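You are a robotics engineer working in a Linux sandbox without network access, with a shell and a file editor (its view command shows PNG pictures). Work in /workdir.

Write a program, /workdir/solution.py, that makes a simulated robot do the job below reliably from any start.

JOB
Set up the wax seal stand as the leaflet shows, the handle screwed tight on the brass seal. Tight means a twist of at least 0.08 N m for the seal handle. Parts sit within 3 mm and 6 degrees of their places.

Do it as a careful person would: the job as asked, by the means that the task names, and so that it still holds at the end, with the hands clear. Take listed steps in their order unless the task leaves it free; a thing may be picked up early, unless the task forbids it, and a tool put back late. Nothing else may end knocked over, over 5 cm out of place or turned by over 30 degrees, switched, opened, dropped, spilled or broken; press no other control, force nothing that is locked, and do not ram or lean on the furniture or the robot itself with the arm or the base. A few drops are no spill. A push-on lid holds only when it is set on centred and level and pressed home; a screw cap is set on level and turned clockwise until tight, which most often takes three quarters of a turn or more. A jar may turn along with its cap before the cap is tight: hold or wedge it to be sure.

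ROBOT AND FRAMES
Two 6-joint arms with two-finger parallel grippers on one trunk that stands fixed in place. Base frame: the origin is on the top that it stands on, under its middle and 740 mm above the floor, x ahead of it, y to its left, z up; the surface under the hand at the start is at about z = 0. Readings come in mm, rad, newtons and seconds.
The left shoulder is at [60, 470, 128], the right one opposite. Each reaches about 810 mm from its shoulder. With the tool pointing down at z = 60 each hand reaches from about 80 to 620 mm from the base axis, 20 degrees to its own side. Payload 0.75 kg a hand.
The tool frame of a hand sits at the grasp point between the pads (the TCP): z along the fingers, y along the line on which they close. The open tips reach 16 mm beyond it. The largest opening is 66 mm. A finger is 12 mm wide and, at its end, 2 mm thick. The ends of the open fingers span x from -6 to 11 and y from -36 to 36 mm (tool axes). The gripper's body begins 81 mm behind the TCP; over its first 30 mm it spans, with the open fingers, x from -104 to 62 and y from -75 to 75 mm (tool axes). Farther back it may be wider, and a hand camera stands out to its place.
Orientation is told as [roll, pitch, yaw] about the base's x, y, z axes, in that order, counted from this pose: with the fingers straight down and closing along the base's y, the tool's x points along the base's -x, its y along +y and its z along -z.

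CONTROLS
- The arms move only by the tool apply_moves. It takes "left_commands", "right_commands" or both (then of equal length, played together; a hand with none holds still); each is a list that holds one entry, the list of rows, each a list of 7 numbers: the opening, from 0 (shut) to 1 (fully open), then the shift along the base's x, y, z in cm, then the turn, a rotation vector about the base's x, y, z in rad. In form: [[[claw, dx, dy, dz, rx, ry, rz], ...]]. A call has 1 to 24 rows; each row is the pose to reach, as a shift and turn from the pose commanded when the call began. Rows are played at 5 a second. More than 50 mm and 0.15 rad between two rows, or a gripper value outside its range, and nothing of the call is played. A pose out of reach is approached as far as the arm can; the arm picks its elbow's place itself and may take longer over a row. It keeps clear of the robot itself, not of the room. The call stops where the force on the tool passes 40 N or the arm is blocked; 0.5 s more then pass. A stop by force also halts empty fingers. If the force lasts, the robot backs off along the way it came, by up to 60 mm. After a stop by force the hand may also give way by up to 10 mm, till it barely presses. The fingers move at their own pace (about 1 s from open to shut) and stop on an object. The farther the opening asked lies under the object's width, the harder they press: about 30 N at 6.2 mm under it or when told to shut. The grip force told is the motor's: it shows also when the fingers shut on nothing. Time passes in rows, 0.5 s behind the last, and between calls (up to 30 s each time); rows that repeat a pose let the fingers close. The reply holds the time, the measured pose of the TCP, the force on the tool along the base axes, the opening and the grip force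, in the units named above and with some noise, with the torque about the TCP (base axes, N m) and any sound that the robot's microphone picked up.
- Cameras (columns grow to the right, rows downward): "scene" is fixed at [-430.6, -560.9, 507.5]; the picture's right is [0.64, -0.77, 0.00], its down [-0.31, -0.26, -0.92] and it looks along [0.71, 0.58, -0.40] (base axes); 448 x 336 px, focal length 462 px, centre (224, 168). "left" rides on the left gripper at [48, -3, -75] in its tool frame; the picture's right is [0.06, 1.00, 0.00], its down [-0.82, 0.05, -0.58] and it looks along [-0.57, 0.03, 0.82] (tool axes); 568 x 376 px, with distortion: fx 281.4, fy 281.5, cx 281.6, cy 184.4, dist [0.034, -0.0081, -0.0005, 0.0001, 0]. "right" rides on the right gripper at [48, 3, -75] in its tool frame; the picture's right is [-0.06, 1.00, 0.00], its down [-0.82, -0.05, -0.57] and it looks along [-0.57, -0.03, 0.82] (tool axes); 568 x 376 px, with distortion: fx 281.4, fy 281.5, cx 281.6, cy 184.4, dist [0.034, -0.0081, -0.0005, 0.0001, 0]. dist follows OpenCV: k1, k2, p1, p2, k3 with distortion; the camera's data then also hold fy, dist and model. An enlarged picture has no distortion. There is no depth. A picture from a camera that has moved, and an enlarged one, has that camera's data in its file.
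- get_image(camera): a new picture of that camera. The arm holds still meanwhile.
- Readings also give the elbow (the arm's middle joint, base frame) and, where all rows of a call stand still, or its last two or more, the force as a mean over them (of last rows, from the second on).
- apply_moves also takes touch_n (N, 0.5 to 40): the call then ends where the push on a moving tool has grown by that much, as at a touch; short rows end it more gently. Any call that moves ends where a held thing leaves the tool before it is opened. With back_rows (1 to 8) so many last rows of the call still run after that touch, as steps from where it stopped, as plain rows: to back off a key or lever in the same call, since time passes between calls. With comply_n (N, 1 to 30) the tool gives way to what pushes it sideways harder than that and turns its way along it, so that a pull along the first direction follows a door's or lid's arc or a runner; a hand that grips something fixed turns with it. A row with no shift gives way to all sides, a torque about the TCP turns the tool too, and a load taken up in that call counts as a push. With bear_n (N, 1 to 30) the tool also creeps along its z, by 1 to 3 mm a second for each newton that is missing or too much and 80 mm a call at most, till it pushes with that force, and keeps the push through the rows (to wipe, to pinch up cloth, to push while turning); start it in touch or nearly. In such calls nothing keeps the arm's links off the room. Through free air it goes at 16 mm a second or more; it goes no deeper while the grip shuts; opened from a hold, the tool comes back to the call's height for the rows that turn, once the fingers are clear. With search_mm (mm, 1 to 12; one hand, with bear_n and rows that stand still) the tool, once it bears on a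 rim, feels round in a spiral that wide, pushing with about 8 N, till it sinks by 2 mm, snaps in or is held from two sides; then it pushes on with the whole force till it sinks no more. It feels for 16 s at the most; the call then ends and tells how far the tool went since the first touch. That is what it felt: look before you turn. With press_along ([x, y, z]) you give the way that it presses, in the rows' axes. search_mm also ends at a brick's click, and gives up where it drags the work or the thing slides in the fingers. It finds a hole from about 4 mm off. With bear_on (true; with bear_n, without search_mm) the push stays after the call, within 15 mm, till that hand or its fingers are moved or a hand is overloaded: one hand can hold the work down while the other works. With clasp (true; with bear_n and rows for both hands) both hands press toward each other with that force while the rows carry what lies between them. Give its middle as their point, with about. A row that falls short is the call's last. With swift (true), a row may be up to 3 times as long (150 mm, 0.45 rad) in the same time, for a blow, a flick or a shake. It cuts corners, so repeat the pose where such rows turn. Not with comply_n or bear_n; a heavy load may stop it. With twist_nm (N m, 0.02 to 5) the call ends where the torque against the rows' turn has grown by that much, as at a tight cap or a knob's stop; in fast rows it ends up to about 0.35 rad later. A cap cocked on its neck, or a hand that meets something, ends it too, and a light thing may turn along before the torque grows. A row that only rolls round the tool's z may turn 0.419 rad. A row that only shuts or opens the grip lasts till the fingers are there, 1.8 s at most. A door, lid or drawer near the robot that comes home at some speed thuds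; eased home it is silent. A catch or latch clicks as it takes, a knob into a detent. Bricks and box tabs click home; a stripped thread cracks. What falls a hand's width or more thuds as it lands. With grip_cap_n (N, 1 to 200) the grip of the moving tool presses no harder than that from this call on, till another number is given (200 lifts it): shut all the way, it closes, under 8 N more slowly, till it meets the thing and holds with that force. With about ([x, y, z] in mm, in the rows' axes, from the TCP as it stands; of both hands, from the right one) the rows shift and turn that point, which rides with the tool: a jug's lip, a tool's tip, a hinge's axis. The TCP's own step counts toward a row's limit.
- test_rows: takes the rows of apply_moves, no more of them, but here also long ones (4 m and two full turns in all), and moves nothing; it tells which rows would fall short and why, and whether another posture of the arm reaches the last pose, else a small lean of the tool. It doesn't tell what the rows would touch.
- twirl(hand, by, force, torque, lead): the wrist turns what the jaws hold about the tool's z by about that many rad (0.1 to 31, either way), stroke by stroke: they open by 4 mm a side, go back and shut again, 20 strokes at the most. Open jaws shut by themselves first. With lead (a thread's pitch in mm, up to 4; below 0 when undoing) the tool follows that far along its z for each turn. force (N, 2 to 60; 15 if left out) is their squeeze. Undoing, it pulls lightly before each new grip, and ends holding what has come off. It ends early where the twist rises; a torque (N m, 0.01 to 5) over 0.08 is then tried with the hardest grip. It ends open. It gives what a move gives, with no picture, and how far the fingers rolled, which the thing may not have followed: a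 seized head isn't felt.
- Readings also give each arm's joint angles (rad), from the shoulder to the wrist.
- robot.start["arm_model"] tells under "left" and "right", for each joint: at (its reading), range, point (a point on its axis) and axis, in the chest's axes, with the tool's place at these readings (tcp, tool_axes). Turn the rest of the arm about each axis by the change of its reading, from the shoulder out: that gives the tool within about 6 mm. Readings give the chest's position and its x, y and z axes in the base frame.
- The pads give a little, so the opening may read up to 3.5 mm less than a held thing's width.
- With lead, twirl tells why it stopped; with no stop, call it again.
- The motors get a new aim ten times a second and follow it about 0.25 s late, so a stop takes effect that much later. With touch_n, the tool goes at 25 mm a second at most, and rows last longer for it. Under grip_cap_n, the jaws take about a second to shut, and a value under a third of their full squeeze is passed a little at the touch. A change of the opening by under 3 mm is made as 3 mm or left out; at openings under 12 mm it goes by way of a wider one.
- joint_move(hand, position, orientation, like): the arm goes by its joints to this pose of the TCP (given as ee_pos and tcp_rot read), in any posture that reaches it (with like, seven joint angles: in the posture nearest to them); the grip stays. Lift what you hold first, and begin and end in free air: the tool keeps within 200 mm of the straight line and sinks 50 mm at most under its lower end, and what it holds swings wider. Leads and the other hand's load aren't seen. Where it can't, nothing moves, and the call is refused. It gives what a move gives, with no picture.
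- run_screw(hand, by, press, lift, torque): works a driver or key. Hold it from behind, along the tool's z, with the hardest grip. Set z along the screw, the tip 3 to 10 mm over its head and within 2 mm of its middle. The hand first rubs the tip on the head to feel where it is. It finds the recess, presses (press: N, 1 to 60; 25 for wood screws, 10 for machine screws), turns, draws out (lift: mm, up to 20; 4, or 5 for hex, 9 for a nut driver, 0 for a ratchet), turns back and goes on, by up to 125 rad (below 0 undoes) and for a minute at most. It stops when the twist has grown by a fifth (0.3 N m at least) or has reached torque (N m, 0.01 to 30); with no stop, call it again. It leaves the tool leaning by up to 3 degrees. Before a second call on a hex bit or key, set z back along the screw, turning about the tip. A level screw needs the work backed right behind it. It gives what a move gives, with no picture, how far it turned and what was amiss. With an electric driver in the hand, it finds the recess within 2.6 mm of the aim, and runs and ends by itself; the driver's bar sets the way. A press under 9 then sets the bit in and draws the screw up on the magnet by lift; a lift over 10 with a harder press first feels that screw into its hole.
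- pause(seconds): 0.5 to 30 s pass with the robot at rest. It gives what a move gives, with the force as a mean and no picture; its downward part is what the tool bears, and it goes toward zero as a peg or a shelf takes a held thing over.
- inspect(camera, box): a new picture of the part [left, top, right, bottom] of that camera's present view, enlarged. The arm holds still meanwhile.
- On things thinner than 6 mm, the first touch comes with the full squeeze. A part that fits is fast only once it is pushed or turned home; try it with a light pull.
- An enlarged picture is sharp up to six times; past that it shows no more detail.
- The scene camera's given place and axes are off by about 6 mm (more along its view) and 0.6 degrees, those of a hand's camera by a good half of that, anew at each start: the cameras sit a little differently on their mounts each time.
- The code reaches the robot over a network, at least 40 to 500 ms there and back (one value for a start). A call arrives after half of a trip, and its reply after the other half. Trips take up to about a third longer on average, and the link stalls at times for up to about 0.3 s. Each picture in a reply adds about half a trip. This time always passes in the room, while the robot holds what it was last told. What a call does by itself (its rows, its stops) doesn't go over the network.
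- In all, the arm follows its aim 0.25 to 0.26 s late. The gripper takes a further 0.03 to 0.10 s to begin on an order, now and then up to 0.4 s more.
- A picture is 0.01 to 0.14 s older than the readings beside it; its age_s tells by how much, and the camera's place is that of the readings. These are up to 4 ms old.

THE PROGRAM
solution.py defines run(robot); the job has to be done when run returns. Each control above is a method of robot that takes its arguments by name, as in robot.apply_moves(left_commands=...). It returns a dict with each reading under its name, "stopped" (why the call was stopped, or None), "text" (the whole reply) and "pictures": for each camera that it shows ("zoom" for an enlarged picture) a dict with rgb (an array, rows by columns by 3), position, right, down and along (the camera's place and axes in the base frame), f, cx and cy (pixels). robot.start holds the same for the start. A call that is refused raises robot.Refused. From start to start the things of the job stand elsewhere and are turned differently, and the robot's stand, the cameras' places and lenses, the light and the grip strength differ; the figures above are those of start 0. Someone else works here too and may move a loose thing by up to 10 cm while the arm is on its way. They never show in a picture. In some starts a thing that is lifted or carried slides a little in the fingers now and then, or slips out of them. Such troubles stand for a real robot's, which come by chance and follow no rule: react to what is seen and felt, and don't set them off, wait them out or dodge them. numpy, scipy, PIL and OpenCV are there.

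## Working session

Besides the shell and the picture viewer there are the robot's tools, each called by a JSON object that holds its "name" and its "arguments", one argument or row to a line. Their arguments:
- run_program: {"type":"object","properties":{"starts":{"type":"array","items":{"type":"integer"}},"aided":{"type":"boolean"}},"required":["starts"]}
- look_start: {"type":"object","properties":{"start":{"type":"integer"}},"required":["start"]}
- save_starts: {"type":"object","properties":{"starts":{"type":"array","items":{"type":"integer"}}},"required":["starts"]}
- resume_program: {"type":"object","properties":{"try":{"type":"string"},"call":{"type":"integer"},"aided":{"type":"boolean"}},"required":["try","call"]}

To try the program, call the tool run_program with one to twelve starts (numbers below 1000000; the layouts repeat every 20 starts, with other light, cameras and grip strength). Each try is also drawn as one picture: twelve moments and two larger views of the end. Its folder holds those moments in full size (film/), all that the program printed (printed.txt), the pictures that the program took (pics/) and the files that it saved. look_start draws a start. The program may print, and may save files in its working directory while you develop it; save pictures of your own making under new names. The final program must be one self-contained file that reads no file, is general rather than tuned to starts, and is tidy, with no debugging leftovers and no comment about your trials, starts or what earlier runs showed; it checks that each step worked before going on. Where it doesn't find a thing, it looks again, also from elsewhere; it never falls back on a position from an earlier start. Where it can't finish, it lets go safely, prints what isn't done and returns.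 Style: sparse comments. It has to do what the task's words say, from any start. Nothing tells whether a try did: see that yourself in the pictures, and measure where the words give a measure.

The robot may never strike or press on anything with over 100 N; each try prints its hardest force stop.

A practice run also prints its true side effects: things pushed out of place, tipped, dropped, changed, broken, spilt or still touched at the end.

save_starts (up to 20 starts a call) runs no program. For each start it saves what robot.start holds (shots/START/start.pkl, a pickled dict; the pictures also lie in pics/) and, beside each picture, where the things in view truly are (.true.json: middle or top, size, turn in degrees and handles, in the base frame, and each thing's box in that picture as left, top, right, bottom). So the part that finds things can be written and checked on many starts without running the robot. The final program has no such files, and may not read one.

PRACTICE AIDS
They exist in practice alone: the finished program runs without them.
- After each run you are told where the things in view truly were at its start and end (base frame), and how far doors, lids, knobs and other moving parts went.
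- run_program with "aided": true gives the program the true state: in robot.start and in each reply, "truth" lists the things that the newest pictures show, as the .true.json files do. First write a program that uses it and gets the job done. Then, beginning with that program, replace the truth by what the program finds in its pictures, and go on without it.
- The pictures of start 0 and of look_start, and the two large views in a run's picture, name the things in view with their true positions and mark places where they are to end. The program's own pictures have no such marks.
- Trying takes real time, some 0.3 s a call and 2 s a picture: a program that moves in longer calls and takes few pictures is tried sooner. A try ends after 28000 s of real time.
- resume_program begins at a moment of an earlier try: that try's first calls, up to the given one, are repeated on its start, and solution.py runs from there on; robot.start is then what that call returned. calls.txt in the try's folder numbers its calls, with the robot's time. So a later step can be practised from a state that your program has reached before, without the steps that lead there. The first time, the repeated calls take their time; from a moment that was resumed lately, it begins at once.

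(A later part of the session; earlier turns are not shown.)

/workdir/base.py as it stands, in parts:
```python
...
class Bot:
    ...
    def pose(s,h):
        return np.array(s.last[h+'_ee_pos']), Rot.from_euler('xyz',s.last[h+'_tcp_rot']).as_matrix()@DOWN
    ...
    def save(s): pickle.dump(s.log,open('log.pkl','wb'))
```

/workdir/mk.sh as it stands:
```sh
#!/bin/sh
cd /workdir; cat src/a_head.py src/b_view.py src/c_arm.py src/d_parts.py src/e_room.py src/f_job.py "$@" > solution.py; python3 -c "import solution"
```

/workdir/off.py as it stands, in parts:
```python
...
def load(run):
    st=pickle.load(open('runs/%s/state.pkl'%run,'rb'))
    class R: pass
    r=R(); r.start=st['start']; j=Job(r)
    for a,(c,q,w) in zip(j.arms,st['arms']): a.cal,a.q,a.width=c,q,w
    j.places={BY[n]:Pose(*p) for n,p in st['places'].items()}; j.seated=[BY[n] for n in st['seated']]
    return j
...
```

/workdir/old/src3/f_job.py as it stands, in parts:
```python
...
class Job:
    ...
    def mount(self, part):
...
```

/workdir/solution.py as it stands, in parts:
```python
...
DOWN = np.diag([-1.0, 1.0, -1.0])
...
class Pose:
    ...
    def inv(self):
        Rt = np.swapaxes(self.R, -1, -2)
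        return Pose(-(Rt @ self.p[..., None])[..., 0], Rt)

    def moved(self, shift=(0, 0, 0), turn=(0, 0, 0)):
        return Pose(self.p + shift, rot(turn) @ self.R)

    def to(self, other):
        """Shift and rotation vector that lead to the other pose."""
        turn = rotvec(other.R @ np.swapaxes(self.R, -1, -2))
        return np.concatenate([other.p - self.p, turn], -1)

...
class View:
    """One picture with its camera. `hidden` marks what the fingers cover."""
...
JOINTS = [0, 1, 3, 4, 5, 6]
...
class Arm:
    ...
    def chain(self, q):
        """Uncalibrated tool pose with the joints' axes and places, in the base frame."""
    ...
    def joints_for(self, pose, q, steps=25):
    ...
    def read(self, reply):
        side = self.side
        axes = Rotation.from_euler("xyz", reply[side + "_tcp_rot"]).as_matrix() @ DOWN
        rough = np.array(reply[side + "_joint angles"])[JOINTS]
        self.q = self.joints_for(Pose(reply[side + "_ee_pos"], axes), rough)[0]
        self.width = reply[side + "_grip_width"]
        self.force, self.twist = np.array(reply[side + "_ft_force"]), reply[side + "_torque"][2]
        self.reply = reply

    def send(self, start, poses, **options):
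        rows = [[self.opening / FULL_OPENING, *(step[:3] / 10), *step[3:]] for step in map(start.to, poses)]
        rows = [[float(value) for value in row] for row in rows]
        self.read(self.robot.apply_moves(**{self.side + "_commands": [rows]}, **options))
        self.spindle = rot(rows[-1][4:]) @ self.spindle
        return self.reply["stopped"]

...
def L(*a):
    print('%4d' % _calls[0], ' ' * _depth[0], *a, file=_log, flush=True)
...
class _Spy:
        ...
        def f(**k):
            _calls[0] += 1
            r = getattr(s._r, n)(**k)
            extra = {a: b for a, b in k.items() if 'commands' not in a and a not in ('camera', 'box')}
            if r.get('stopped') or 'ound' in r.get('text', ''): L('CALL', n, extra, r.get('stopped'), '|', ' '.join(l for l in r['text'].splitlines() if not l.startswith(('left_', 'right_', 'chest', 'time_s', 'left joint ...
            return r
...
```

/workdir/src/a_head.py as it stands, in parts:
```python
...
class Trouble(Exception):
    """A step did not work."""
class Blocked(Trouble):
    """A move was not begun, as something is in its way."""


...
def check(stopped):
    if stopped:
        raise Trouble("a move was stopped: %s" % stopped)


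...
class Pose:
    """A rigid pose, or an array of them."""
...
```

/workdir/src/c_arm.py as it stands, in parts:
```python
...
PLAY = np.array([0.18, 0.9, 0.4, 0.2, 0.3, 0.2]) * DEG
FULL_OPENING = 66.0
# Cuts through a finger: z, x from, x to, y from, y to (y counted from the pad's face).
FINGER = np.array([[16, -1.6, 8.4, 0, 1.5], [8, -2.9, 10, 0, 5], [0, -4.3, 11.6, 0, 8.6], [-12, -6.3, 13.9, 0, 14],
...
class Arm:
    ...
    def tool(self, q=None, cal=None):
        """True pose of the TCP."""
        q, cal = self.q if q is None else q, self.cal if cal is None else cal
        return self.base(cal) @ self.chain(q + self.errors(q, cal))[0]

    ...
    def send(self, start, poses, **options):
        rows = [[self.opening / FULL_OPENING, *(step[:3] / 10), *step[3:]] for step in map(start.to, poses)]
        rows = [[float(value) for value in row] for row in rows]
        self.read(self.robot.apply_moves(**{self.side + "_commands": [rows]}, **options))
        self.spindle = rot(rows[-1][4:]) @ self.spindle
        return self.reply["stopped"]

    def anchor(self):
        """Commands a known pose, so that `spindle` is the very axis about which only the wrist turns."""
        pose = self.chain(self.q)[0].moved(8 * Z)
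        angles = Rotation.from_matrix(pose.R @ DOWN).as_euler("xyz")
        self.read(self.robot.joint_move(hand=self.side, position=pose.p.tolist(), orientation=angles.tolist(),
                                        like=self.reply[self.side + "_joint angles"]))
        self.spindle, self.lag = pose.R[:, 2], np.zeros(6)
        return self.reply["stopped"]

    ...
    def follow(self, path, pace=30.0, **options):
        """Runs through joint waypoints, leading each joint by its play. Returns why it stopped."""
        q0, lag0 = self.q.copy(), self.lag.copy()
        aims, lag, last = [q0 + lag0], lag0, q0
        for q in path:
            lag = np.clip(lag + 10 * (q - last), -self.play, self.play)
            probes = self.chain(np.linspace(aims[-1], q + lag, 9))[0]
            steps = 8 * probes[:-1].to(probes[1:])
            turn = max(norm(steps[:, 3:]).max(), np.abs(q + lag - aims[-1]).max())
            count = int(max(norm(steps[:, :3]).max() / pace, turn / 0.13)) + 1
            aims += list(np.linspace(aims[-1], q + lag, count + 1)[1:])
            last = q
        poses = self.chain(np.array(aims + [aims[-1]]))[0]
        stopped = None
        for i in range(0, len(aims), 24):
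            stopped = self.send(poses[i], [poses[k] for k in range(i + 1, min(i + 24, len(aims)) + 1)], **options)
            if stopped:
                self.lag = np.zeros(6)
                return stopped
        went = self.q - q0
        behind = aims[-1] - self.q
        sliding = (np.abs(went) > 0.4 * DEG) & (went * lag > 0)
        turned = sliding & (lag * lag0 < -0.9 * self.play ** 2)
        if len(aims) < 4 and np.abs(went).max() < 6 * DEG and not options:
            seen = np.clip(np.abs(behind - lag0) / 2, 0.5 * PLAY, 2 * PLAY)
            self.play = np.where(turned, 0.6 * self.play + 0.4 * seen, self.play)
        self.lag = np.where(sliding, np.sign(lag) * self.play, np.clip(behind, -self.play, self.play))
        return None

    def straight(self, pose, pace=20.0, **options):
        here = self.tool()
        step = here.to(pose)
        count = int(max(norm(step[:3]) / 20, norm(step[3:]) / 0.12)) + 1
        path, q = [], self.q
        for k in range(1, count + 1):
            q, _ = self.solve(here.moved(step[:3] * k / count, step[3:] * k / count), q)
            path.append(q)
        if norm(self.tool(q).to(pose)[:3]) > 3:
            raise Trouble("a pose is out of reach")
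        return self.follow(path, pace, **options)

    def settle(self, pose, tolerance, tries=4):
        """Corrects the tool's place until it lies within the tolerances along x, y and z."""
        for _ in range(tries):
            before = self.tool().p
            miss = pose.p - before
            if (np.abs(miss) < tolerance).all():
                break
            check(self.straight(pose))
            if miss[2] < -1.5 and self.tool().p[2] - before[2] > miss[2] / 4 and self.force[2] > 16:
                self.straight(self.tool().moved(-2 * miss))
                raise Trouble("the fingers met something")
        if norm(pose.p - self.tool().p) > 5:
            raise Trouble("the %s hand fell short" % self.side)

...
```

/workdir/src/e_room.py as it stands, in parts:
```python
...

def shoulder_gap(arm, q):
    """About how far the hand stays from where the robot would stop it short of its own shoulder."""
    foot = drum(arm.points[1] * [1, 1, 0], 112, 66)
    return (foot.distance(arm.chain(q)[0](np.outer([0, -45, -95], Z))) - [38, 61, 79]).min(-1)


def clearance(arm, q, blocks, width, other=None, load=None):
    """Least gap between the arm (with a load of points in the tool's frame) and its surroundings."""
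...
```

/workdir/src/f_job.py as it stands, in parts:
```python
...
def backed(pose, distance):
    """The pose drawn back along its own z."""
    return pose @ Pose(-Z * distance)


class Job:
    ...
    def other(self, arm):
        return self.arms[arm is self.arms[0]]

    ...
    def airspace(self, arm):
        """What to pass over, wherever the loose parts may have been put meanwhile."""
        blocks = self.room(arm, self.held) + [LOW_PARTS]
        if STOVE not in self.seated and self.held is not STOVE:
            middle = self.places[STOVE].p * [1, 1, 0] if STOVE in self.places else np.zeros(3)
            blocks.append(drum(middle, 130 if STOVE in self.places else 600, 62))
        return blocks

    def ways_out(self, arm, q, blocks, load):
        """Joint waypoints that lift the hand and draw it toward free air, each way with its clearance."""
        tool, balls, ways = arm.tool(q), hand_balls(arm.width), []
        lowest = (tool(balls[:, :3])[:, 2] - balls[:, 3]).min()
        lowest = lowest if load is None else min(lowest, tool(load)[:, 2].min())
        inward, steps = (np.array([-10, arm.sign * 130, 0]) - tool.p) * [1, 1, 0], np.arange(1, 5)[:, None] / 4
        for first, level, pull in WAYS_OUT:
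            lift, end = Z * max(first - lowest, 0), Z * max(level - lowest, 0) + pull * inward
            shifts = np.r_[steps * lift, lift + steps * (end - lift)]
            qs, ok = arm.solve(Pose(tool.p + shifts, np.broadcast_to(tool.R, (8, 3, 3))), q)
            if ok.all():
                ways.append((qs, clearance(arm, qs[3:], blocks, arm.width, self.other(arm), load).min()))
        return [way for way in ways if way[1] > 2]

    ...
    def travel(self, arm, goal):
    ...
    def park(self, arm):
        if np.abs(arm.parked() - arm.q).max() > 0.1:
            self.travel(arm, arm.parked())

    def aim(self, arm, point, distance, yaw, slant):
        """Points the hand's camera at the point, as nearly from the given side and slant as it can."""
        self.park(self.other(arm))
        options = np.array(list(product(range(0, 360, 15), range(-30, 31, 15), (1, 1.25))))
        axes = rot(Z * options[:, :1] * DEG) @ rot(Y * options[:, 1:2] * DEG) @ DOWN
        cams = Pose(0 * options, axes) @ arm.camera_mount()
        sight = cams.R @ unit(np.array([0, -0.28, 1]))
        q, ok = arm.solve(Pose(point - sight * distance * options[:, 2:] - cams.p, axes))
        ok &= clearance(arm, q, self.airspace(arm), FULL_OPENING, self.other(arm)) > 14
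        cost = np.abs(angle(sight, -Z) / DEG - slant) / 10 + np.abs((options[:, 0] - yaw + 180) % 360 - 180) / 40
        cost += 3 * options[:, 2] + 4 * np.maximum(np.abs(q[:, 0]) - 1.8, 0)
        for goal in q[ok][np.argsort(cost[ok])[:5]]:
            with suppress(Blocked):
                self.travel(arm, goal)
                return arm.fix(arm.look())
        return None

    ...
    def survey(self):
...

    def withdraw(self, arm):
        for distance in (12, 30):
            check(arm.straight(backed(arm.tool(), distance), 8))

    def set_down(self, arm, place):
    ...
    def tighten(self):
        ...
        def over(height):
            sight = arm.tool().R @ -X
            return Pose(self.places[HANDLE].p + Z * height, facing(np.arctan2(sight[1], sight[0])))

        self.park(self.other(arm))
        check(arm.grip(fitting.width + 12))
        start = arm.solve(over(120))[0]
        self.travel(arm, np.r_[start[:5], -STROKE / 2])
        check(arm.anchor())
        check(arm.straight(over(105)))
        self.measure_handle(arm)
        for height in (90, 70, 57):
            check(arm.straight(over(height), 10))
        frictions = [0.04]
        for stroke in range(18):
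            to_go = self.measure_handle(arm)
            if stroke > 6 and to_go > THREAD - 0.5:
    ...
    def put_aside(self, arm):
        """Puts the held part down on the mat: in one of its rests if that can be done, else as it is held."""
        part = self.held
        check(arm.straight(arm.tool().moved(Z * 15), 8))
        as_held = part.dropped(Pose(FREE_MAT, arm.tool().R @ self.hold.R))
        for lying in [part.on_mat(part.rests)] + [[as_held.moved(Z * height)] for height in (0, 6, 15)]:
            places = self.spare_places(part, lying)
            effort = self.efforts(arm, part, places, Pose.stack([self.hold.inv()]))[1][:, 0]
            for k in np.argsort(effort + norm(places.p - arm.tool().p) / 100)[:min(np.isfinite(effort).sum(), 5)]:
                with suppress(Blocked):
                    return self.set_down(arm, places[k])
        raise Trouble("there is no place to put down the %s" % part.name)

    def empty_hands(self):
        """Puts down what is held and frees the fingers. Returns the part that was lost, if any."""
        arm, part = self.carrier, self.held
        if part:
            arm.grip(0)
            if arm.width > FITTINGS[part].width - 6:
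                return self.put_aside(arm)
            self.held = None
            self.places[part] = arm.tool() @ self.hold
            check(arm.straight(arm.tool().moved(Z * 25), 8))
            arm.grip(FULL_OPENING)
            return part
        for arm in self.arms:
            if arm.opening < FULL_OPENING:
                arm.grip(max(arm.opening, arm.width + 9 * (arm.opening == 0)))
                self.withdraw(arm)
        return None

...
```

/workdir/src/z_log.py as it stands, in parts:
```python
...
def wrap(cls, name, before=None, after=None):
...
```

View /workdir/m180.png

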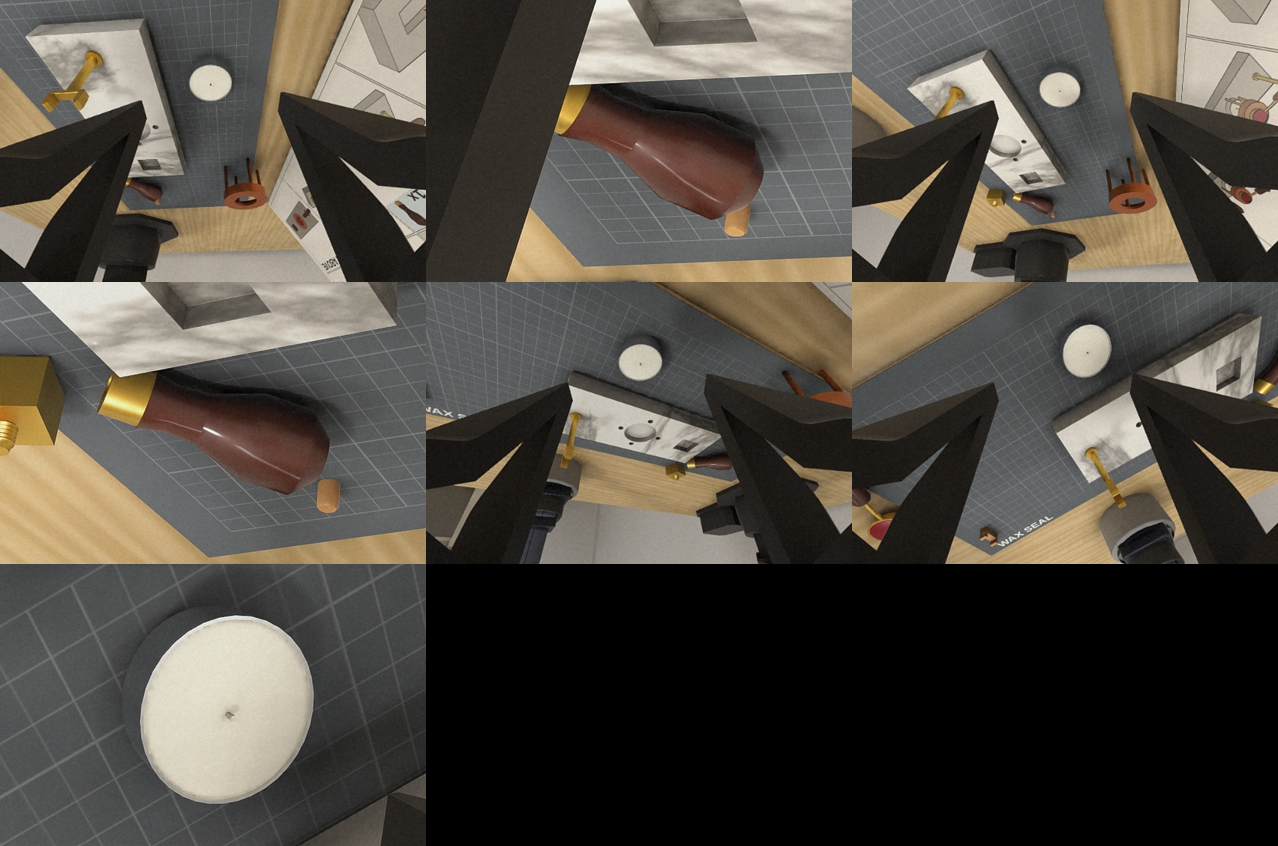

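```bash
cd /workdir && cat > replay.py <<'E'
"""python3 replay.py <rundir> <state.pkl> : replays a try's pictures through the dev build"""
import sys, pickle, json, glob, os, numpy as np
from PIL import Image
run, st = sys.argv[1:3]
start = pickle.load(open(st, 'rb'))['start']
files = sorted(f for f in glob.glob(run + '/pics/*.json') if not os.path.basename(f).startswith('000'))
calls = [l.split()[-1] for l in open(run + '/calls.txt')]
os.makedirs('/tmp/replay', exist_ok=True); files = [os.path.abspath(f) for f in files]
sys.path.insert(0, '/workdir'); os.chdir('/tmp/replay')
import solution as S
from solution import *
def pic(f):
    d = json.load(open(f)); d['rgb'] = np.array(Image.open(f[:-5] + '.png').convert('RGB')); return d
class Fake:
    class Refused(Exception): pass
    def __init__(s):
        s.start = start; s.now = dict(start); s.k = 0; s.n = 0
    def put(s, side, pose):
        arm = S._job[0].arms[side == 'right']
        s.now[side + '_ee_pos'] = pose.p; s.now[side + '_tcp_rot'] = Rotation.from_matrix(pose.R @ DOWN).as_euler('xyz')
    def apply_moves(s, **k):
        s.n += 1
        side = 'left' if 'left_commands' in k else 'right'
        arm = S._job[0].arms[side == 'right']; q = arm.q + arm.lag; p0 = arm.chain(q)[0]
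        for row in k[side + '_commands'][0]:
            q = arm.joints_for(p0.moved(np.array(row[1:4]) * 10, row[4:]), q)[0]
        s.q = q; s.put(side, arm.chain(q)[0]); s.now[side + '_grip_width'] = min(row[0] * 66, 65.9)
        j = np.zeros(7); j[JOINTS] = q; s.now[side + '_joint angles'] = j
        return dict(s.now, stopped=None, text='')
    def get_image(s, camera, box=None):
        s.n += 1
        if s.k >= len(files): raise KeyboardInterrupt
        p = pic(files[s.k]); name = os.path.basename(files[s.k]); s.k += 1
        if (box is None) == ('zoom' in name): print('MISMATCH', name); raise KeyboardInterrupt
        arm = S._job[0].arms[camera == 'right']
        if box is None:
            t = View(p).cam @ arm.mount.inv()
            off = arm.chain(arm.q)[0].to(t)
            S.L('PIC', name, 'off', off * [1, 1, 1, 57, 57, 57])
            q = arm.joints_for(t, arm.q)[0]; s.put(camera, t)
            j = np.zeros(7); j[JOINTS] = q; s.now[camera + '_joint angles'] = j; arm.read(dict(s.now, stopped=None))
        return dict(s.now, pictures={camera if box is None else 'zoom': p}, text='')
    inspect = get_image
try: S.run(Fake())
except KeyboardInterrupt: pass
job = S._job[0]
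if len(sys.argv) > 3: exec(open('/workdir/' + sys.argv[3]).read())
E
python3 replay.py runs/040_start180 runs/041_start180/state.pkl; cut -c1-220 /tmp/replay/log.txt | head -90
```

```text
MISMATCH 057_right.json
   0  survey 
   3    PIC 003_left.json off [-0.94 -0.9  -2.64  0.52  1.89  0.52]
   3      crept [-0.5   1.04 -0.64  1.32  1.05 -0.02] [-0.97 -0.91 -2.6 ]
   6    PIC 007_right.json off [0.91 0.97 1.22 0.24 0.54 0.  ]
   6      crept [-0.29  0.31 -0.66  0.47  0.43 -0.34] [0.91 0.99 1.22]
   9    PIC 011_left.json off [ 0.6   4.21 -1.2   0.62 -0.35 -0.07]
   9      crept [-0.07 -0.37  0.66 -0.61  0.1  -0.09] [ 0.61  4.23 -1.07]
   9       refix [-0.85 -1.38 -1.27 -0.01  0.34  0.09] resid [ 0.09 -0.1   0.07  0.02  0.02 -0.  ] sd [0.96 1.07 0.53]
  11    PIC 015_left.json off [ 3.78  1.   -2.17  1.11 -0.11  0.03]
  11      crept [-0.47  0.71 -0.34 -0.4   0.69 -0.38] [ 3.74  1.05 -2.  ]
  13    PIC 017_left.json off [ 0.38  2.72 -0.88  0.23 -0.93 -0.06]
  13      crept [ 0.32 -0.51  0.88 -0.96 -0.32  0.23] [ 0.48  2.68 -0.74]
  13       refix [ 0.93 -0.13 -1.81  0.33  0.25 -0.07] resid [ 0.01 -0.38  0.18  0.05  0.02  0.01] sd [0.56 0.67 0.37]
  15    PIC 021_left.json off [ 0.15 -1.28 -1.23 -0.57 -0.64 -0.26]
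  15      crept [ 0.19 -0.49  1.07 -0.39 -1.35 -0.21] [ 0.18 -1.26 -1.25]
  15       refix [-0.11 -0.56  0.94  0.11  0.09 -0.05] resid [ 0.44  0.51 -0.25 -0.11  0.09  0.01] sd [0.5  0.51 0.2 ]
  15   find_fingers -> True [ 2.13  2.51 -0.89] base [-195.41   71.96   -0.11] grey [1.07 1.   0.94]
  18    PIC 026_right.json off [ 3.68  0.75 -0.47 -0.88  0.08 -0.12]
  18      crept [-0.08  1.07 -0.78 -0.54  0.42  0.08] [ 3.69  0.7  -0.4 ]
  18       refix [ 1.49  0.93 -0.5   0.19  0.41 -0.14] resid [-0.94 -0.18 -0.39  0.04 -0.2  -0.  ] sd [1.16 0.57 0.48]
  20    PIC 029_right.json off [-1.85 -0.72 -0.95 -0.47  0.45 -0.8 ]
  20      crept [-0.19  0.32 -0.13  0.8   0.24  0.45] [-1.88 -0.69 -0.91]
  20       refix [ 1.45 -1.22 -1.22 -0.24 -0.14  0.06] resid [-2.36 -1.33 -2.14  0.22 -0.53  0.08] sd [0.91 0.87 0.78]
  22    PIC 031_right.json off [-1.18 -2.27 -5.1  -1.37  0.62 -0.4 ]
  22      crept [-0.06  0.58  0.38  0.27  0.53  0.32] [-1.2  -2.3  -4.97]
  24    PIC 034_right.json off [-2.24 -0.25 -2.62 -0.84 -0.3   0.76]
  24      crept [ 0.65  0.17  0.3  -0.69  0.11 -0.06] [-2.2  -0.3  -2.58]
  24   find_fingers -> True [ 2.24  0.36 -2.61] base [-189.68   76.06    0.09] grey [1. 1. 1.]
  24   leaflet [194.26 -49.97   0.  ] [-0. -0. -2.]
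  24   find -> tea light [86.03 44.17  8.08] [0.  0.  2.9] 0.75
  24   find -> stove [ 122.26 -119.79    7.78] [ 0.  -0.  71.8] 0.74
  24   find -> spoon [ 25.01 282.92  13.42] [ -2.2  -0.2 -22. ] 0.71
  24   find -> seal [ -91.56 -116.8     8.07] [  0.  -0. -20.] 0.82
  24   find -> handle [ -63.27 -121.61   20.13] [ 32.5  84.6 -32.6] 0.69
  24  move tea light
  24   reach_for tea light
  24    plan -> tea light right grasp [83.03 44.01 29.28] [-179.9   -4.5    0. ] lean 0 goal [ 0.  0. 23.] [0. 0. 0.] True
  26     PIC 038_right.json off [ 3.25  4.09 16.77  1.92 -0.13 -0.28]
  26       crept [-0.37  1.48 -6.44  0.47  3.11 -0.35] [ 3.26  4.12 16.69]
  26        refix [-0.98 -0.06 -0.64  0.02 -0.06  0.02] resid [ 0.06  0.08 -0.07 -0.03  0.02  0.01] sd [0.26 0.28 0.27]
  26     find -> seal [-42.69  37.87  26.83] [  38.4    2.5 -155.6] 0.33
  27      follow handle 2 [ -59.92 -118.05   16.33] [ 33.5  79.4 -37.1] moved [-4.35 -2.18 -3.51 -3.54 -2.67  7.57] 0.64
  27     measure -> handle [ -59.92 -118.05   16.33] [ 33.5  79.4 -37.1] tilt 84 0.64
  27    notice -> True
  27    plan -> tea light right grasp [83.03 44.01 29.28] [-179.9   -4.5    0. ] lean 0 goal [ 0.  0. 23.] [0. 0. 0.] True
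  29     PIC 043_right.json off [16.75 28.98  1.07 -9.79  4.87 -2.04]
  29       crept [ -0.31  24.67 -44.65   0.18  30.98   1.77] [17.03 29.28  2.58]
  30      follow handle 2 [ -58.1  -117.66   17.8 ] [ 37.4  80.5 -40.2] moved [-3.26 -2.48 -1.93 -2.06 -0.8   4.78] 0.71
  30     measure -> handle [ -58.1  -117.66   17.8 ] [ 37.4  80.5 -40.2] tilt 86 0.71
  34     PIC 053_right.json off [42.44 24.66 51.72 -4.02 14.77 26.59]
  34       crept [ -5.88  25.18 -54.87   8.47  42.57 -30.37] [42.47 25.05 53.23]
  34     find -> handle [  -7.98 -163.46   15.91] [-98.6  34.7 110.2] 0.32
```

```bash
cd /workdir && sed -i "s/S.L('PIC', name, 'off', off \* \[1, 1, 1, 57, 57, 57\])/S.L('PIC', name, 'off', off * [1, 1, 1, 57, 57, 57], 'q', arm.q, '->', arm.joints_for(t, arm.q)[0], arm.joints_for(t, arm.q)[1], t.p)/" replay.py && python3 replay.py runs/040_start180 runs/041_start180/state.pkl; grep PIC /tmp/replay/log.txt | cut -c1-220; python3 - <<'E'
import pickle,numpy as np
np.set_printoptions(suppress=True,precision=2)
s=pickle.load(open('/workdir/runs/041_start180/state.pkl','rb'))['start']
m=s['arm_model']['right']
for k in m: print(k,np.array(m[k]))
E
cp solution.py dev_solution.py
cat > solution.py <<'E'
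def run(robot):
    print(robot.start["text"][:1500])
E
```

```text
MISMATCH 057_right.json
   3    PIC 003_left.json off [-0.94 -0.9  -2.64  0.52  1.89  0.52] q [ 1.01  0.21  1.39 -0.02  1.88 -0.04] -> [ 1.    0.22  1.37  0.01  1.9  -0.04] True [250.27 170.5  211.96]
   6    PIC 007_right.json off [0.91 0.97 1.22 0.24 0.54 0.  ] q [ 1.02  0.24  1.37 -0.02  1.89 -0.03] -> [ 1.01  0.24  1.36 -0.01  1.9  -0.04] True [ 252.02 -166.36  208.57]
   9    PIC 011_left.json off [ 0.6   4.21 -1.2   0.62 -0.35 -0.07] q [1.07 0.01 1.63 0.05 1.49 0.78] -> [1.07 0.   1.64 0.04 1.49 0.78] True [225.1  149.9  205.27]
  11    PIC 015_left.json off [ 3.78  1.   -2.17  1.11 -0.11  0.03] q [ 1.31 -0.18  1.82  0.05  1.47 -1.61] -> [ 1.3  -0.17  1.81  0.04  1.49 -1.62] True [134.84 169.74 212.25]
  13    PIC 017_left.json off [ 0.38  2.72 -0.88  0.23 -0.93 -0.06] q [ 1.39  0.29  1.27  0.06  1.59 -0.74] -> [ 1.39  0.28  1.28  0.04  1.58 -0.73] True [129.37  36.   204.73]
  15    PIC 021_left.json off [ 0.15 -1.28 -1.23 -0.57 -0.64 -0.26] q [1.17 0.55 0.85 0.05 1.74 0.36] -> [1.17 0.54 0.86 0.05 1.71 0.36] True [247.32   0.71 205.95]
  18    PIC 026_right.json off [ 3.68  0.75 -0.47 -0.88  0.08 -0.12] q [ 0.83 -0.39  2.03  0.    1.47  0.79] -> [ 0.83 -0.37  2.02 -0.01  1.48  0.79] True [ 228.95 -288.05  207.63]
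  20    PIC 029_right.json off [-1.85 -0.72 -0.95 -0.47  0.45 -0.8 ] q [ 1.88 -0.21  1.98 -0.25  1.83 -0.54] -> [ 1.87 -0.2   1.98 -0.24  1.83 -0.54] True [  43.67 -263.13  200.11]
  22    PIC 031_right.json off [-1.18 -2.27 -5.1  -1.37  0.62 -0.4 ] q [ 1.33 -0.24  1.88 -0.    1.45 -0.81] -> [ 1.33 -0.23  1.89  0.    1.46 -0.81] True [ 129.9  -185.06  208.12]
  24    PIC 034_right.json off [-2.24 -0.25 -2.62 -0.84 -0.3   0.76] q [ 1.04  0.03  1.62 -0.01  1.48  0.22] -> [ 1.05  0.03  1.62 -0.02  1.49  0.22] True [ 245.53 -151.44  200.25]
  26     PIC 038_right.json off [ 3.25  4.09 16.77  1.92 -0.13 -0.28] q [ 1.19  0.94  0.51 -0.11  1.93  2.69] -> [ 1.18  0.96  0.39 -0.1   1.99  2.68] True [279.    16.77 118.4 ]
  29     PIC 043_right.json off [16.75 28.98  1.07 -9.79  4.87 -2.04] q [ 1.12  0.53  1.16 -0.    1.42  2.91] -> [1.11 0.96 0.38 0.   1.96 2.94] True [299.13  14.24 123.97]
  34     PIC 053_right.json off [42.44 24.66 51.72 -4.02 14.77 26.59] q [ 1.13  0.53  1.35 -0.01  1.26 -2.11] -> [ 1.02  0.97  0.39  0.14  2.   -2.64] True [314.83  -3.39 116.2 ]
at [ 0.37 -0.09  0.    1.57 -0.    1.67  0.36]
range [[-3.05  3.05]
 [-1.82  1.22]
 [ 0.    0.  ]
 [ 0.03  3.11]
 [-3.05  3.05]
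 [-1.83  2.2 ]
 [-3.05  3.05]]
point [[  60.  -470.   -48. ]
 [  60.  -470.     0. ]
 [  60.  -470.     0. ]
 [  91.  -458.   304.1]
 [ 276.8 -386.1  321.2]
 [ 369.7 -350.1  329.8]
 [ 368.6 -350.8  225.1]]
axis [[ 0.    0.    1.  ]
 [-0.36  0.93  0.  ]
 [ 0.    0.    0.  ]
 [-0.36  0.93  0.  ]
 [ 0.93  0.36  0.09]
 [-0.36  0.93 -0.  ]
 [-0.01 -0.01 -1.  ]]
slides [False False False False False False False]
tcp [ 367.7 -351.4  130.1]
tool_axes [[-1.   -0.    0.01]
 [-0.    1.   -0.01]
 [-0.01 -0.01 -1.  ]]
```

{"name": "resume_program", "arguments": {
  "try": "040_start180",
  "call": 29
}}

```text
start 180: the program ran to its end; ended at 65 s after 0 calls; force stops 0; side effects: none; picture: runs/042_start180/film.png
truly, at the start (base frame, mm): tea light middle [281.0, -31.0, 15.0], turned 124.0 degrees; wax stove middle [317.0, -195.0, 35.0], turned -108.0 degrees; melting spoon middle [261.0, 191.0, 11.0], turned 158.0 degrees; brass seal middle [103.0, -192.0, 21.0], turned 160.0 degrees; seal handle middle [158.0, -219.0, 20.0], turned 135.0 degrees; marble stand middle [195.0, -75.0, 47.0], turned -90.0 degrees; wax seal board middle [215.0, -75.0, 10.0], turned -90.0 degrees; wax seal stand leaflet middle [481.0, -130.0, 133.0], turned -92.0 degrees; jute twine middle [530.0, -505.0, 37.0], turned 90.0 degrees
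truly, at the end (base frame, mm): tea light middle [281.0, -31.0, 15.0], turned 124.0 degrees; wax stove middle [317.0, -195.0, 35.0], turned -108.0 degrees; melting spoon middle [261.0, 191.0, 11.0], turned 158.0 degrees; brass seal middle [103.0, -192.0, 21.0], turned 160.0 degrees; seal handle middle [158.0, -219.0, 20.0], turned 135.0 degrees; marble stand middle [195.0, -75.0, 47.0], turned -90.0 degrees; wax seal board middle [215.0, -75.0, 10.0], turned -90.0 degrees; wax seal stand leaflet middle [481.0, -130.0, 133.0], turned -92.0 degrees; envelope pack middle [520.0, 415.0, 10.0], turned -83.0 degrees
time_s: 65.2
left_ee_pos: [322.3, 390.1, 227.8]
left_tcp_rot: [-0.044, -0.016, -0.333]
left_ft_force: [-2.2, 1.7, 0.7]
left_torque: [-0.03, 0.14, -0.08]
left_grip_width: 65.9
left_finger_force: 0.1
left_joint angles: [0.262, -0.288, 0.0, 1.876, 0.045, 1.543, -0.073]
left_elbow: [33.0, 477.0, 433.0]
right_ee_pos: [278.8, 17.6, 119.8]
right_tcp_rot: [0.006, -0.222, -1.533]
right_ft_force: [-5.9, -11.3, -5.6]
right_torque: [0.13, -0.11, -0.05]
right_grip_width: 65.9
right_finger_force: 0.1
right_joint angles: [1.183, 1.152, 0.0, 0.01, -0.115, 2.176, 2.66]
right_elbow: [172.0, -194.0, 195.9]
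right joints allow a turn about the tool's z of: [0.349, -5.585]
chest position: [-0.0, 0.1, 128.1]
chest axes: [[1.0, 0.0, 0.0], [0.0, 1.0, 0.0], [0.0, 0.0, 1.0]]
```

{"name": "resume_program", "arguments": {
  "try": "040_start180",
  "call": 33
}}

```text
start 180: the program ran to its end; ended at 75 s after 0 calls; force stops 0; side effects: none; picture: runs/043_start180/film.png
truly, at the start (base frame, mm): tea light middle [281.0, -31.0, 15.0], turned 124.0 degrees; wax stove middle [317.0, -195.0, 35.0], turned -108.0 degrees; melting spoon middle [261.0, 191.0, 11.0], turned 158.0 degrees; brass seal middle [103.0, -192.0, 21.0], turned 160.0 degrees; seal handle middle [158.0, -219.0, 20.0], turned 135.0 degrees; marble stand middle [195.0, -75.0, 47.0], turned -90.0 degrees; wax seal board middle [215.0, -75.0, 10.0], turned -90.0 degrees; wax seal stand leaflet middle [481.0, -130.0, 133.0], turned -92.0 degrees; jute twine middle [530.0, -505.0, 37.0], turned 90.0 degrees
truly, at the end (base frame, mm): tea light middle [281.0, -31.0, 15.0], turned 124.0 degrees; wax stove middle [317.0, -195.0, 35.0], turned -108.0 degrees; melting spoon middle [261.0, 191.0, 11.0], turned 158.0 degrees; brass seal middle [103.0, -192.0, 21.0], turned 160.0 degrees; seal handle middle [158.0, -219.0, 20.0], turned 135.0 degrees; wax seal board middle [215.0, -75.0, 10.0], turned -90.0 degrees; marble stand middle [195.0, -75.0, 47.0], turned -90.0 degrees; wax seal stand leaflet middle [481.0, -130.0, 133.0], turned -92.0 degrees; envelope pack middle [520.0, 415.0, 10.0], turned -83.0 degrees
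time_s: 75.2
left_ee_pos: [322.5, 390.1, 227.5]
left_tcp_rot: [-0.044, -0.014, -0.333]
left_ft_force: [-2.2, 0.7, -1.2]
left_torque: [-0.08, -0.12, -0.04]
left_grip_width: 65.9
left_finger_force: 0.1
left_joint angles: [0.262, -0.286, 0.0, 1.876, 0.045, 1.543, -0.073]
left_elbow: [33.0, 477.0, 433.0]
right_ee_pos: [298.7, 14.6, 123.9]
right_tcp_rot: [-0.034, -0.155, -1.828]
right_ft_force: [-9.9, -17.9, -13.8]
right_torque: [0.14, -0.11, 0.0]
right_grip_width: 65.9
right_finger_force: 0.1
right_joint angles: [1.112, 1.138, 0.0, 0.019, 0.003, 2.145, 2.943]
right_elbow: [192.0, -204.0, 199.9]
right joints allow a turn about the tool's z of: [0.0, -5.934]
chest position: [-0.0, 0.1, 128.1]
chest axes: [[1.0, 0.0, 0.0], [0.0, 1.0, 0.0], [0.0, 0.0, 1.0]]
```

{"name": "resume_program", "arguments": {
  "try": "040_start180",
  "call": 43
}}

```text
start 180: the program ran to its end; ended at 105 s after 0 calls; force stops 0; side effects: none; picture: runs/044_start180/film.png
truly, at the start (base frame, mm): tea light middle [281.0, -31.0, 15.0], turned 124.0 degrees; wax stove middle [317.0, -195.0, 35.0], turned -108.0 degrees; melting spoon middle [261.0, 191.0, 11.0], turned 158.0 degrees; brass seal middle [103.0, -192.0, 21.0], turned 160.0 degrees; seal handle middle [158.0, -219.0, 20.0], turned 135.0 degrees; marble stand middle [195.0, -75.0, 47.0], turned -90.0 degrees; wax seal board middle [215.0, -75.0, 10.0], turned -90.0 degrees; wax seal stand leaflet middle [481.0, -130.0, 133.0], turned -92.0 degrees; jute twine middle [530.0, -505.0, 37.0], turned 90.0 degrees
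truly, at the end (base frame, mm): tea light middle [281.0, -31.0, 15.0], turned 124.0 degrees; wax stove middle [317.0, -195.0, 35.0], turned -108.0 degrees; melting spoon middle [261.0, 191.0, 11.0], turned 158.0 degrees; brass seal middle [103.0, -192.0, 21.0], turned 160.0 degrees; seal handle middle [158.0, -219.0, 20.0], turned 135.0 degrees; wax seal board middle [215.0, -75.0, 10.0], turned -90.0 degrees; marble stand middle [195.0, -75.0, 47.0], turned -90.0 degrees; wax seal stand leaflet middle [481.0, -130.0, 133.0], turned -92.0 degrees; envelope pack middle [520.0, 415.0, 10.0], turned -83.0 degrees
time_s: 105.3
left_ee_pos: [322.5, 390.4, 227.5]
left_tcp_rot: [-0.044, -0.011, -0.332]
left_ft_force: [-0.3, 0.6, -0.9]
left_torque: [-0.04, -0.13, -0.05]
left_grip_width: 65.9
left_finger_force: 0.1
left_joint angles: [0.262, -0.284, 0.0, 1.874, 0.044, 1.545, -0.072]
left_elbow: [34.0, 477.0, 433.0]
right_ee_pos: [289.3, 10.7, 94.0]
right_tcp_rot: [0.259, 0.031, 2.806]
right_ft_force: [5.4, 12.2, 4.7]
right_torque: [-0.06, 0.16, 0.05]
right_grip_width: 65.9
right_finger_force: 0.1
right_joint angles: [1.147, 1.19, 0.0, 0.033, -0.066, 2.173, -1.689]
right_elbow: [184.0, -196.0, 183.9]
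right joints allow a turn about the tool's z of: [4.538, -1.396]
chest position: [-0.0, 0.1, 128.1]
chest axes: [[1.0, 0.0, 0.0], [0.0, 1.0, 0.0], [0.0, 0.0, 1.0]]
stops so far: 1
```

```bash
cd /workdir && cat ed.py; python3 - <<'E'
def sub(p,a,b,n=1):
    s=open(p).read(); assert s.count(a)==n,(p,a,s.count(a)); open(p,'w').write(s.replace(a,b))
c='src/c_arm.py'; f='src/f_job.py'; e='src/e_room.py'
sub(c,'''FULL_OPENING = 66.0
''','''# The elbow's reading when the arm is stretched out.
STRAIGHT = 0.19
FULL_OPENING = 66.0
''')
sub(c,'''    def anchor(self):
        """Commands a known pose, so that `spindle` is the very axis about which only the wrist turns."""
        pose = self.chain(self.q)[0].moved(8 * Z)
        angles = Rotation.from_matrix(pose.R @ DOWN).as_euler("xyz")
        self.read(self.robot.joint_move(hand=self.side, position=pose.p.tolist(), orientation=angles.tolist(),
                                        like=self.reply[self.side + "_joint angles"]))
''','''    def anchor(self, q):
        """Commands a known posture, so that `spindle` is the very axis about which only the wrist turns."""
        pose = self.chain(q)[0].moved(8 * Z)
        angles = Rotation.from_matrix(pose.R @ DOWN).as_euler("xyz")
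        self.read(self.robot.joint_move(hand=self.side, position=pose.p.tolist(), orientation=angles.tolist(),
                                        like=np.insert(q, 2, 0).tolist()))
''')
sub(c,'''                self.lag = np.zeros(6)
                return stopped
        went''','''                self.lag = np.zeros(6)
                return stopped
        if self.q[2] < STRAIGHT + 0.1 < path[-1][2] - 0.2:
            # The elbow has snapped over, and rows do not bring it back.
            return self.anchor(path[-1])
        went''')
sub(c,'raise Trouble("a pose is out of reach")','raise Blocked("a pose is out of reach")')
sub('src/a_head.py','"""A move was not begun, as something is in its way."""','"""A move was not begun, as it is out of reach or something is in its way."""')
sub(e,'''def shoulder_gap(''','''def spare_reach(q):
    """How much farther the arm could stretch."""
    return 606 * (1 - np.cos((q[..., 2] - STRAIGHT) / 2))


def shoulder_gap(''')
sub(f,'''                ways.append((qs, clearance(arm, qs[3:], blocks, arm.width, self.other(arm), load).min()))
''','''                least = clearance(arm, qs[3:], blocks, arm.width, self.other(arm), load).min()
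                ways.append((qs, min(least, spare_reach(qs).min() - 5)))
''')
sub(f,'''        ok &= clearance(arm, q, self.airspace(arm), FULL_OPENING, self.other(arm)) > 14
''','''        ok &= (clearance(arm, q, self.airspace(arm), FULL_OPENING, self.other(arm)) > 14) & (spare_reach(q) > 22)
''')
sub(f,'check(arm.anchor())','check(arm.anchor(arm.q))')
sub(f,'''    def withdraw(self, arm):
        for distance in (12, 30):
            check(arm.straight(backed(arm.tool(), distance), 8))
''','''    def withdraw(self, arm):
        for distance in (12, 30):
            arm.give_way(arm.tool().R @ Z * -distance)
''')
sub(f,'check(arm.straight(arm.tool().moved(Z * 15), 8))','arm.give_way(Z * 15)')
sub(f,'check(arm.straight(arm.tool().moved(Z * 25), 8))','arm.give_way(Z * 25)')
sub(c,'''    def settle(self''','''    def give_way(self, shift):
        """Shifts the tool, unless that is out of reach."""
        with suppress(Blocked):
            check(self.straight(self.tool().moved(shift), 8))

    def settle(self''')
E
cat > src/dev_snap.py <<'E'


wrap(Arm, 'anchor', lambda a, q: 'from %s to %s' % (a.q, q), lambda r, a, q: '%s %s' % (r, a.q))
def BEFORE(job):
    job.survey()
    arm = job.arms[1]
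    job.travel(arm, np.array([1.19, 0.7, 0.9, -0.11, 1.8, 2.69]))
    for q in ([1.19, 0.94, 0.51, -0.11, 1.93, 2.69], [1.19, 1.05, 0.25, -0.11, 2.05, 2.69]):
        L('snap', arm.follow([np.array(q)]), arm.q)
    arm.send(Pose(), [Pose([4, 10, 0])] * 3); L('pushed', arm.q, arm.reply['right_joint angles'])
    arm.send(Pose(), [Pose([-4, -10, 0])] * 3); L('back', arm.q, arm.reply['right_joint angles'])
    job.travel(arm, np.array([1.12, 0.53, 1.16, 0, 1.42, 2.91])); L('there', arm.q)
    job.park(arm)
    raise Trouble('test over')
E
./mk.sh src/z_log.py src/dev_snap.py; cat mk.sh; python3 -c "import solution"
```

```text
def sub(f,a,b,n=1):
    f='/workdir/src/%s.py'%f
    s=open(f).read(); assert s.count(a)>=1,(f,a); open(f,'w').write(s.replace(a,b) if n==0 else s.replace(a,b,n))
def cut(f,a,b,new):
    f='/workdir/src/%s.py'%f
    s=open(f).read(); i=s.index(a); k=s.index(b,i); open(f,'w').write(s[:i]+new+s[k:])
#!/bin/sh
cd /workdir; cat src/a_head.py src/b_view.py src/c_arm.py src/d_parts.py src/e_room.py src/f_job.py "$@" > solution.py; python3 -c "import solution" 
```

{"name": "run_program", "arguments": {
  "starts": [180,189]
}}

```text
start 180: the program ran to its end; ended at 80 s after 39 calls; force stops 0; side effects: none; picture: runs/045_start180/film.png
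truly, at the start (base frame, mm): tea light middle [281.0, -31.0, 15.0], turned 124.0 degrees; wax stove middle [317.0, -195.0, 35.0], turned -108.0 degrees; melting spoon middle [261.0, 191.0, 11.0], turned 158.0 degrees; brass seal middle [103.0, -192.0, 21.0], turned 160.0 degrees; seal handle middle [158.0, -219.0, 20.0], turned 135.0 degrees; marble stand middle [195.0, -75.0, 47.0], turned -90.0 degrees; wax seal board middle [215.0, -75.0, 10.0], turned -90.0 degrees; wax seal stand leaflet middle [481.0, -130.0, 133.0], turned -92.0 degrees; jute twine middle [530.0, -505.0, 37.0], turned 90.0 degrees
truly, at the end (base frame, mm): tea light middle [281.0, -31.0, 15.0], turned 124.0 degrees; wax stove middle [317.0, -195.0, 35.0], turned -108.0 degrees; melting spoon middle [261.0, 191.0, 11.0], turned 158.0 degrees; brass seal middle [103.0, -192.0, 21.0], turned 160.0 degrees; seal handle middle [158.0, -219.0, 20.0], turned 135.0 degrees; jute twine middle [530.0, -505.0, 37.0], turned 90.0 degrees; wax seal stand leaflet middle [481.0, -130.0, 133.0], turned -92.0 degrees; marble stand middle [195.0, -75.0, 47.0], turned -90.0 degrees; wax seal board middle [215.0, -75.0, 10.0], turned -90.0 degrees
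EXC Trouble('test over')
['the tea light is not in its place', 'the stove is not in its place', 'the spoon is not in its place', 'the seal is not in its place', 'the handle is not in its place', 'the handle is not screwed tight']

start 189: the program ran to its end; ended at 16 s after 11 calls; force stops 0; side effects: none; picture: runs/045_start189/film.png
truly, at the start (base frame, mm): tea light middle [290.0, 191.0, 15.0], turned 78.0 degrees; wax stove middle [331.0, -54.0, 35.0], turned -1.0 degrees; melting spoon middle [170.0, 168.0, 15.0], turned -77.0 degrees; brass seal middle [192.0, -243.0, 21.0], turned 115.0 degrees; seal handle middle [264.0, -268.0, 20.0], turned 0.0 degrees; wax seal stand leaflet middle [499.0, 14.0, 133.0], turned -85.0 degrees; marble stand middle [195.0, -25.0, 47.0], turned -90.0 degrees; wax seal board middle [215.0, -25.0, 10.0], turned -90.0 degrees; jute twine middle [530.0, -455.0, 37.0], turned 90.0 degrees
truly, at the end (base frame, mm): tea light middle [290.0, 191.0, 15.0], turned 78.0 degrees; wax stove middle [331.0, -54.0, 35.0], turned -1.0 degrees; melting spoon middle [170.0, 168.0, 15.0], turned -77.0 degrees; brass seal middle [192.0, -243.0, 21.0], turned 115.0 degrees; seal handle middle [264.0, -268.0, 20.0], turned 0.0 degrees; marble stand middle [195.0, -25.0, 47.0], turned -90.0 degrees; wax seal board middle [215.0, -25.0, 10.0], turned -90.0 degrees; wax seal stand leaflet middle [499.0, 14.0, 133.0], turned -85.0 degrees; jute twine middle [530.0, -455.0, 37.0], turned 90.0 degrees
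EXC Lost('the mat was not found')
['the tea light is not in its place', 'the stove is not in its place', 'the spoon is not in its place', 'the seal is not in its place', 'the handle is not in its place', 'the handle is not screwed tight']
```

```bash
cd /workdir && tail -22 runs/045_start180/log.txt | cut -c1-200; echo; cat runs/045_start189/log.txt | cut -c1-200; ls runs/045_start189/pics; python3 - <<'E'
from PIL import Image
import glob
fs=sorted(glob.glob('runs/045_start189/pics/*.png'))
fs=[f for f in fs if '000_left' not in f and '000_right' not in f]
ims=[Image.open(f).convert('RGB').resize((568,376)) for f in fs]
W=Image.new('RGB',(568*3,376*2))
for i,im in enumerate(ims[:6]): W.paste(im,(568*(i%3),376*(i//3)))
W.save('m189.png')
E
```

```text
  29   find -> tea light [86.06 44.21  8.01] [0. 0. 2.] 0.77
  29   find -> stove [ 122.3  -119.82    7.77] [ 0.  -0.  72.3] 0.72
  29   find -> spoon [ 24.59 282.47  12.76] [ -0.9   0.  -21.8] 0.72
  29   find -> seal [ -91.73 -116.67    8.01] [  0.   -0.  -19.9] 0.79
  29   find -> handle [ -61.28 -120.08   15.61] [ 32.6  79.3 -36. ] 0.76
  32  snap None [ 1.19  0.93  0.53 -0.11  1.92  2.69]
  33  snap None [ 1.19  1.    0.34 -0.11  2.    2.69]
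  34  pushed [ 1.19  1.01  0.34 -0.11  2.    2.69] [1.192, 1.012, 0.0, 0.325, -0.112, 2.007, 2.69]
  35  back [ 1.19  0.92  0.57 -0.11  1.89  2.7 ] [1.194, 0.922, 0.0, 0.559, -0.108, 1.895, 2.7]
  37  there [ 1.12  0.53  1.17 -0.    1.41  2.91]
Traceback (most recent call last):
  File "solution.py", line 1865, in run
    try: BEFORE(job); job.work()
         ~~~~~~^^^^^
  File "solution.py", line 1890, in BEFORE
    raise Trouble('test over')
<run_path>.Trouble: test over
  39  leave 
  39   empty_hands 
  39  UNDONE ['the tea light is not in its place', 'the stove is not in its place', 'the spoon is not in its place', 'the seal is not in its place', 'the handle is not in its place', 'the handle is no
  39  end cpu 8 {'tea light': '[86.06 44.21  8.01] [0. 0. 2.]', 'stove': '[ 122.3  -119.82    7.77] [ 0.  -0.  72.3]', 'spoon': '[ 24.59 282.47  12.76] [ -0.9   0.  -21.8]', 'seal': '[ -91.73 -116.67 
  39  rss 244

   0  survey 
  11   survey TROUBLE the mat was not found
Traceback (most recent call last):
  File "solution.py", line 1865, in run
    try: BEFORE(job); job.work()
         ~~~~~~^^^^^
  File "solution.py", line 1881, in BEFORE
    job.survey()
    ~~~~~~~~~~^^
  File "solution.py", line 1776, in g
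    try: r = f(*a, **k)
             ~^^^^^^^^^
  File "solution.py", line 1311, in survey
    first = [self.find_mat(arm) for arm in self.arms]
             ~~~~~~~~~~~~~^^^^^
  File "solution.py", line 1308, in find_mat
    raise Lost("the mat was not found")
<run_path>.Lost: the mat was not found
  11  leave 
  11   empty_hands 
  11  UNDONE ['the tea light is not in its place', 'the stove is not in its place', 'the spoon is not in its place', 'the seal is not in its place', 'the handle is not in its place', 'the handle is no
  11  end cpu 0 {}
  11  rss 130
000_left.json
000_left.png
000_right.json
000_right.png
000_scene.json
000_scene.png
004_left.json
004_left.png
006_left.json
006_left.png
008_left.json
008_left.png
011_left.json
011_left.png
013_left.json
013_left.png
```

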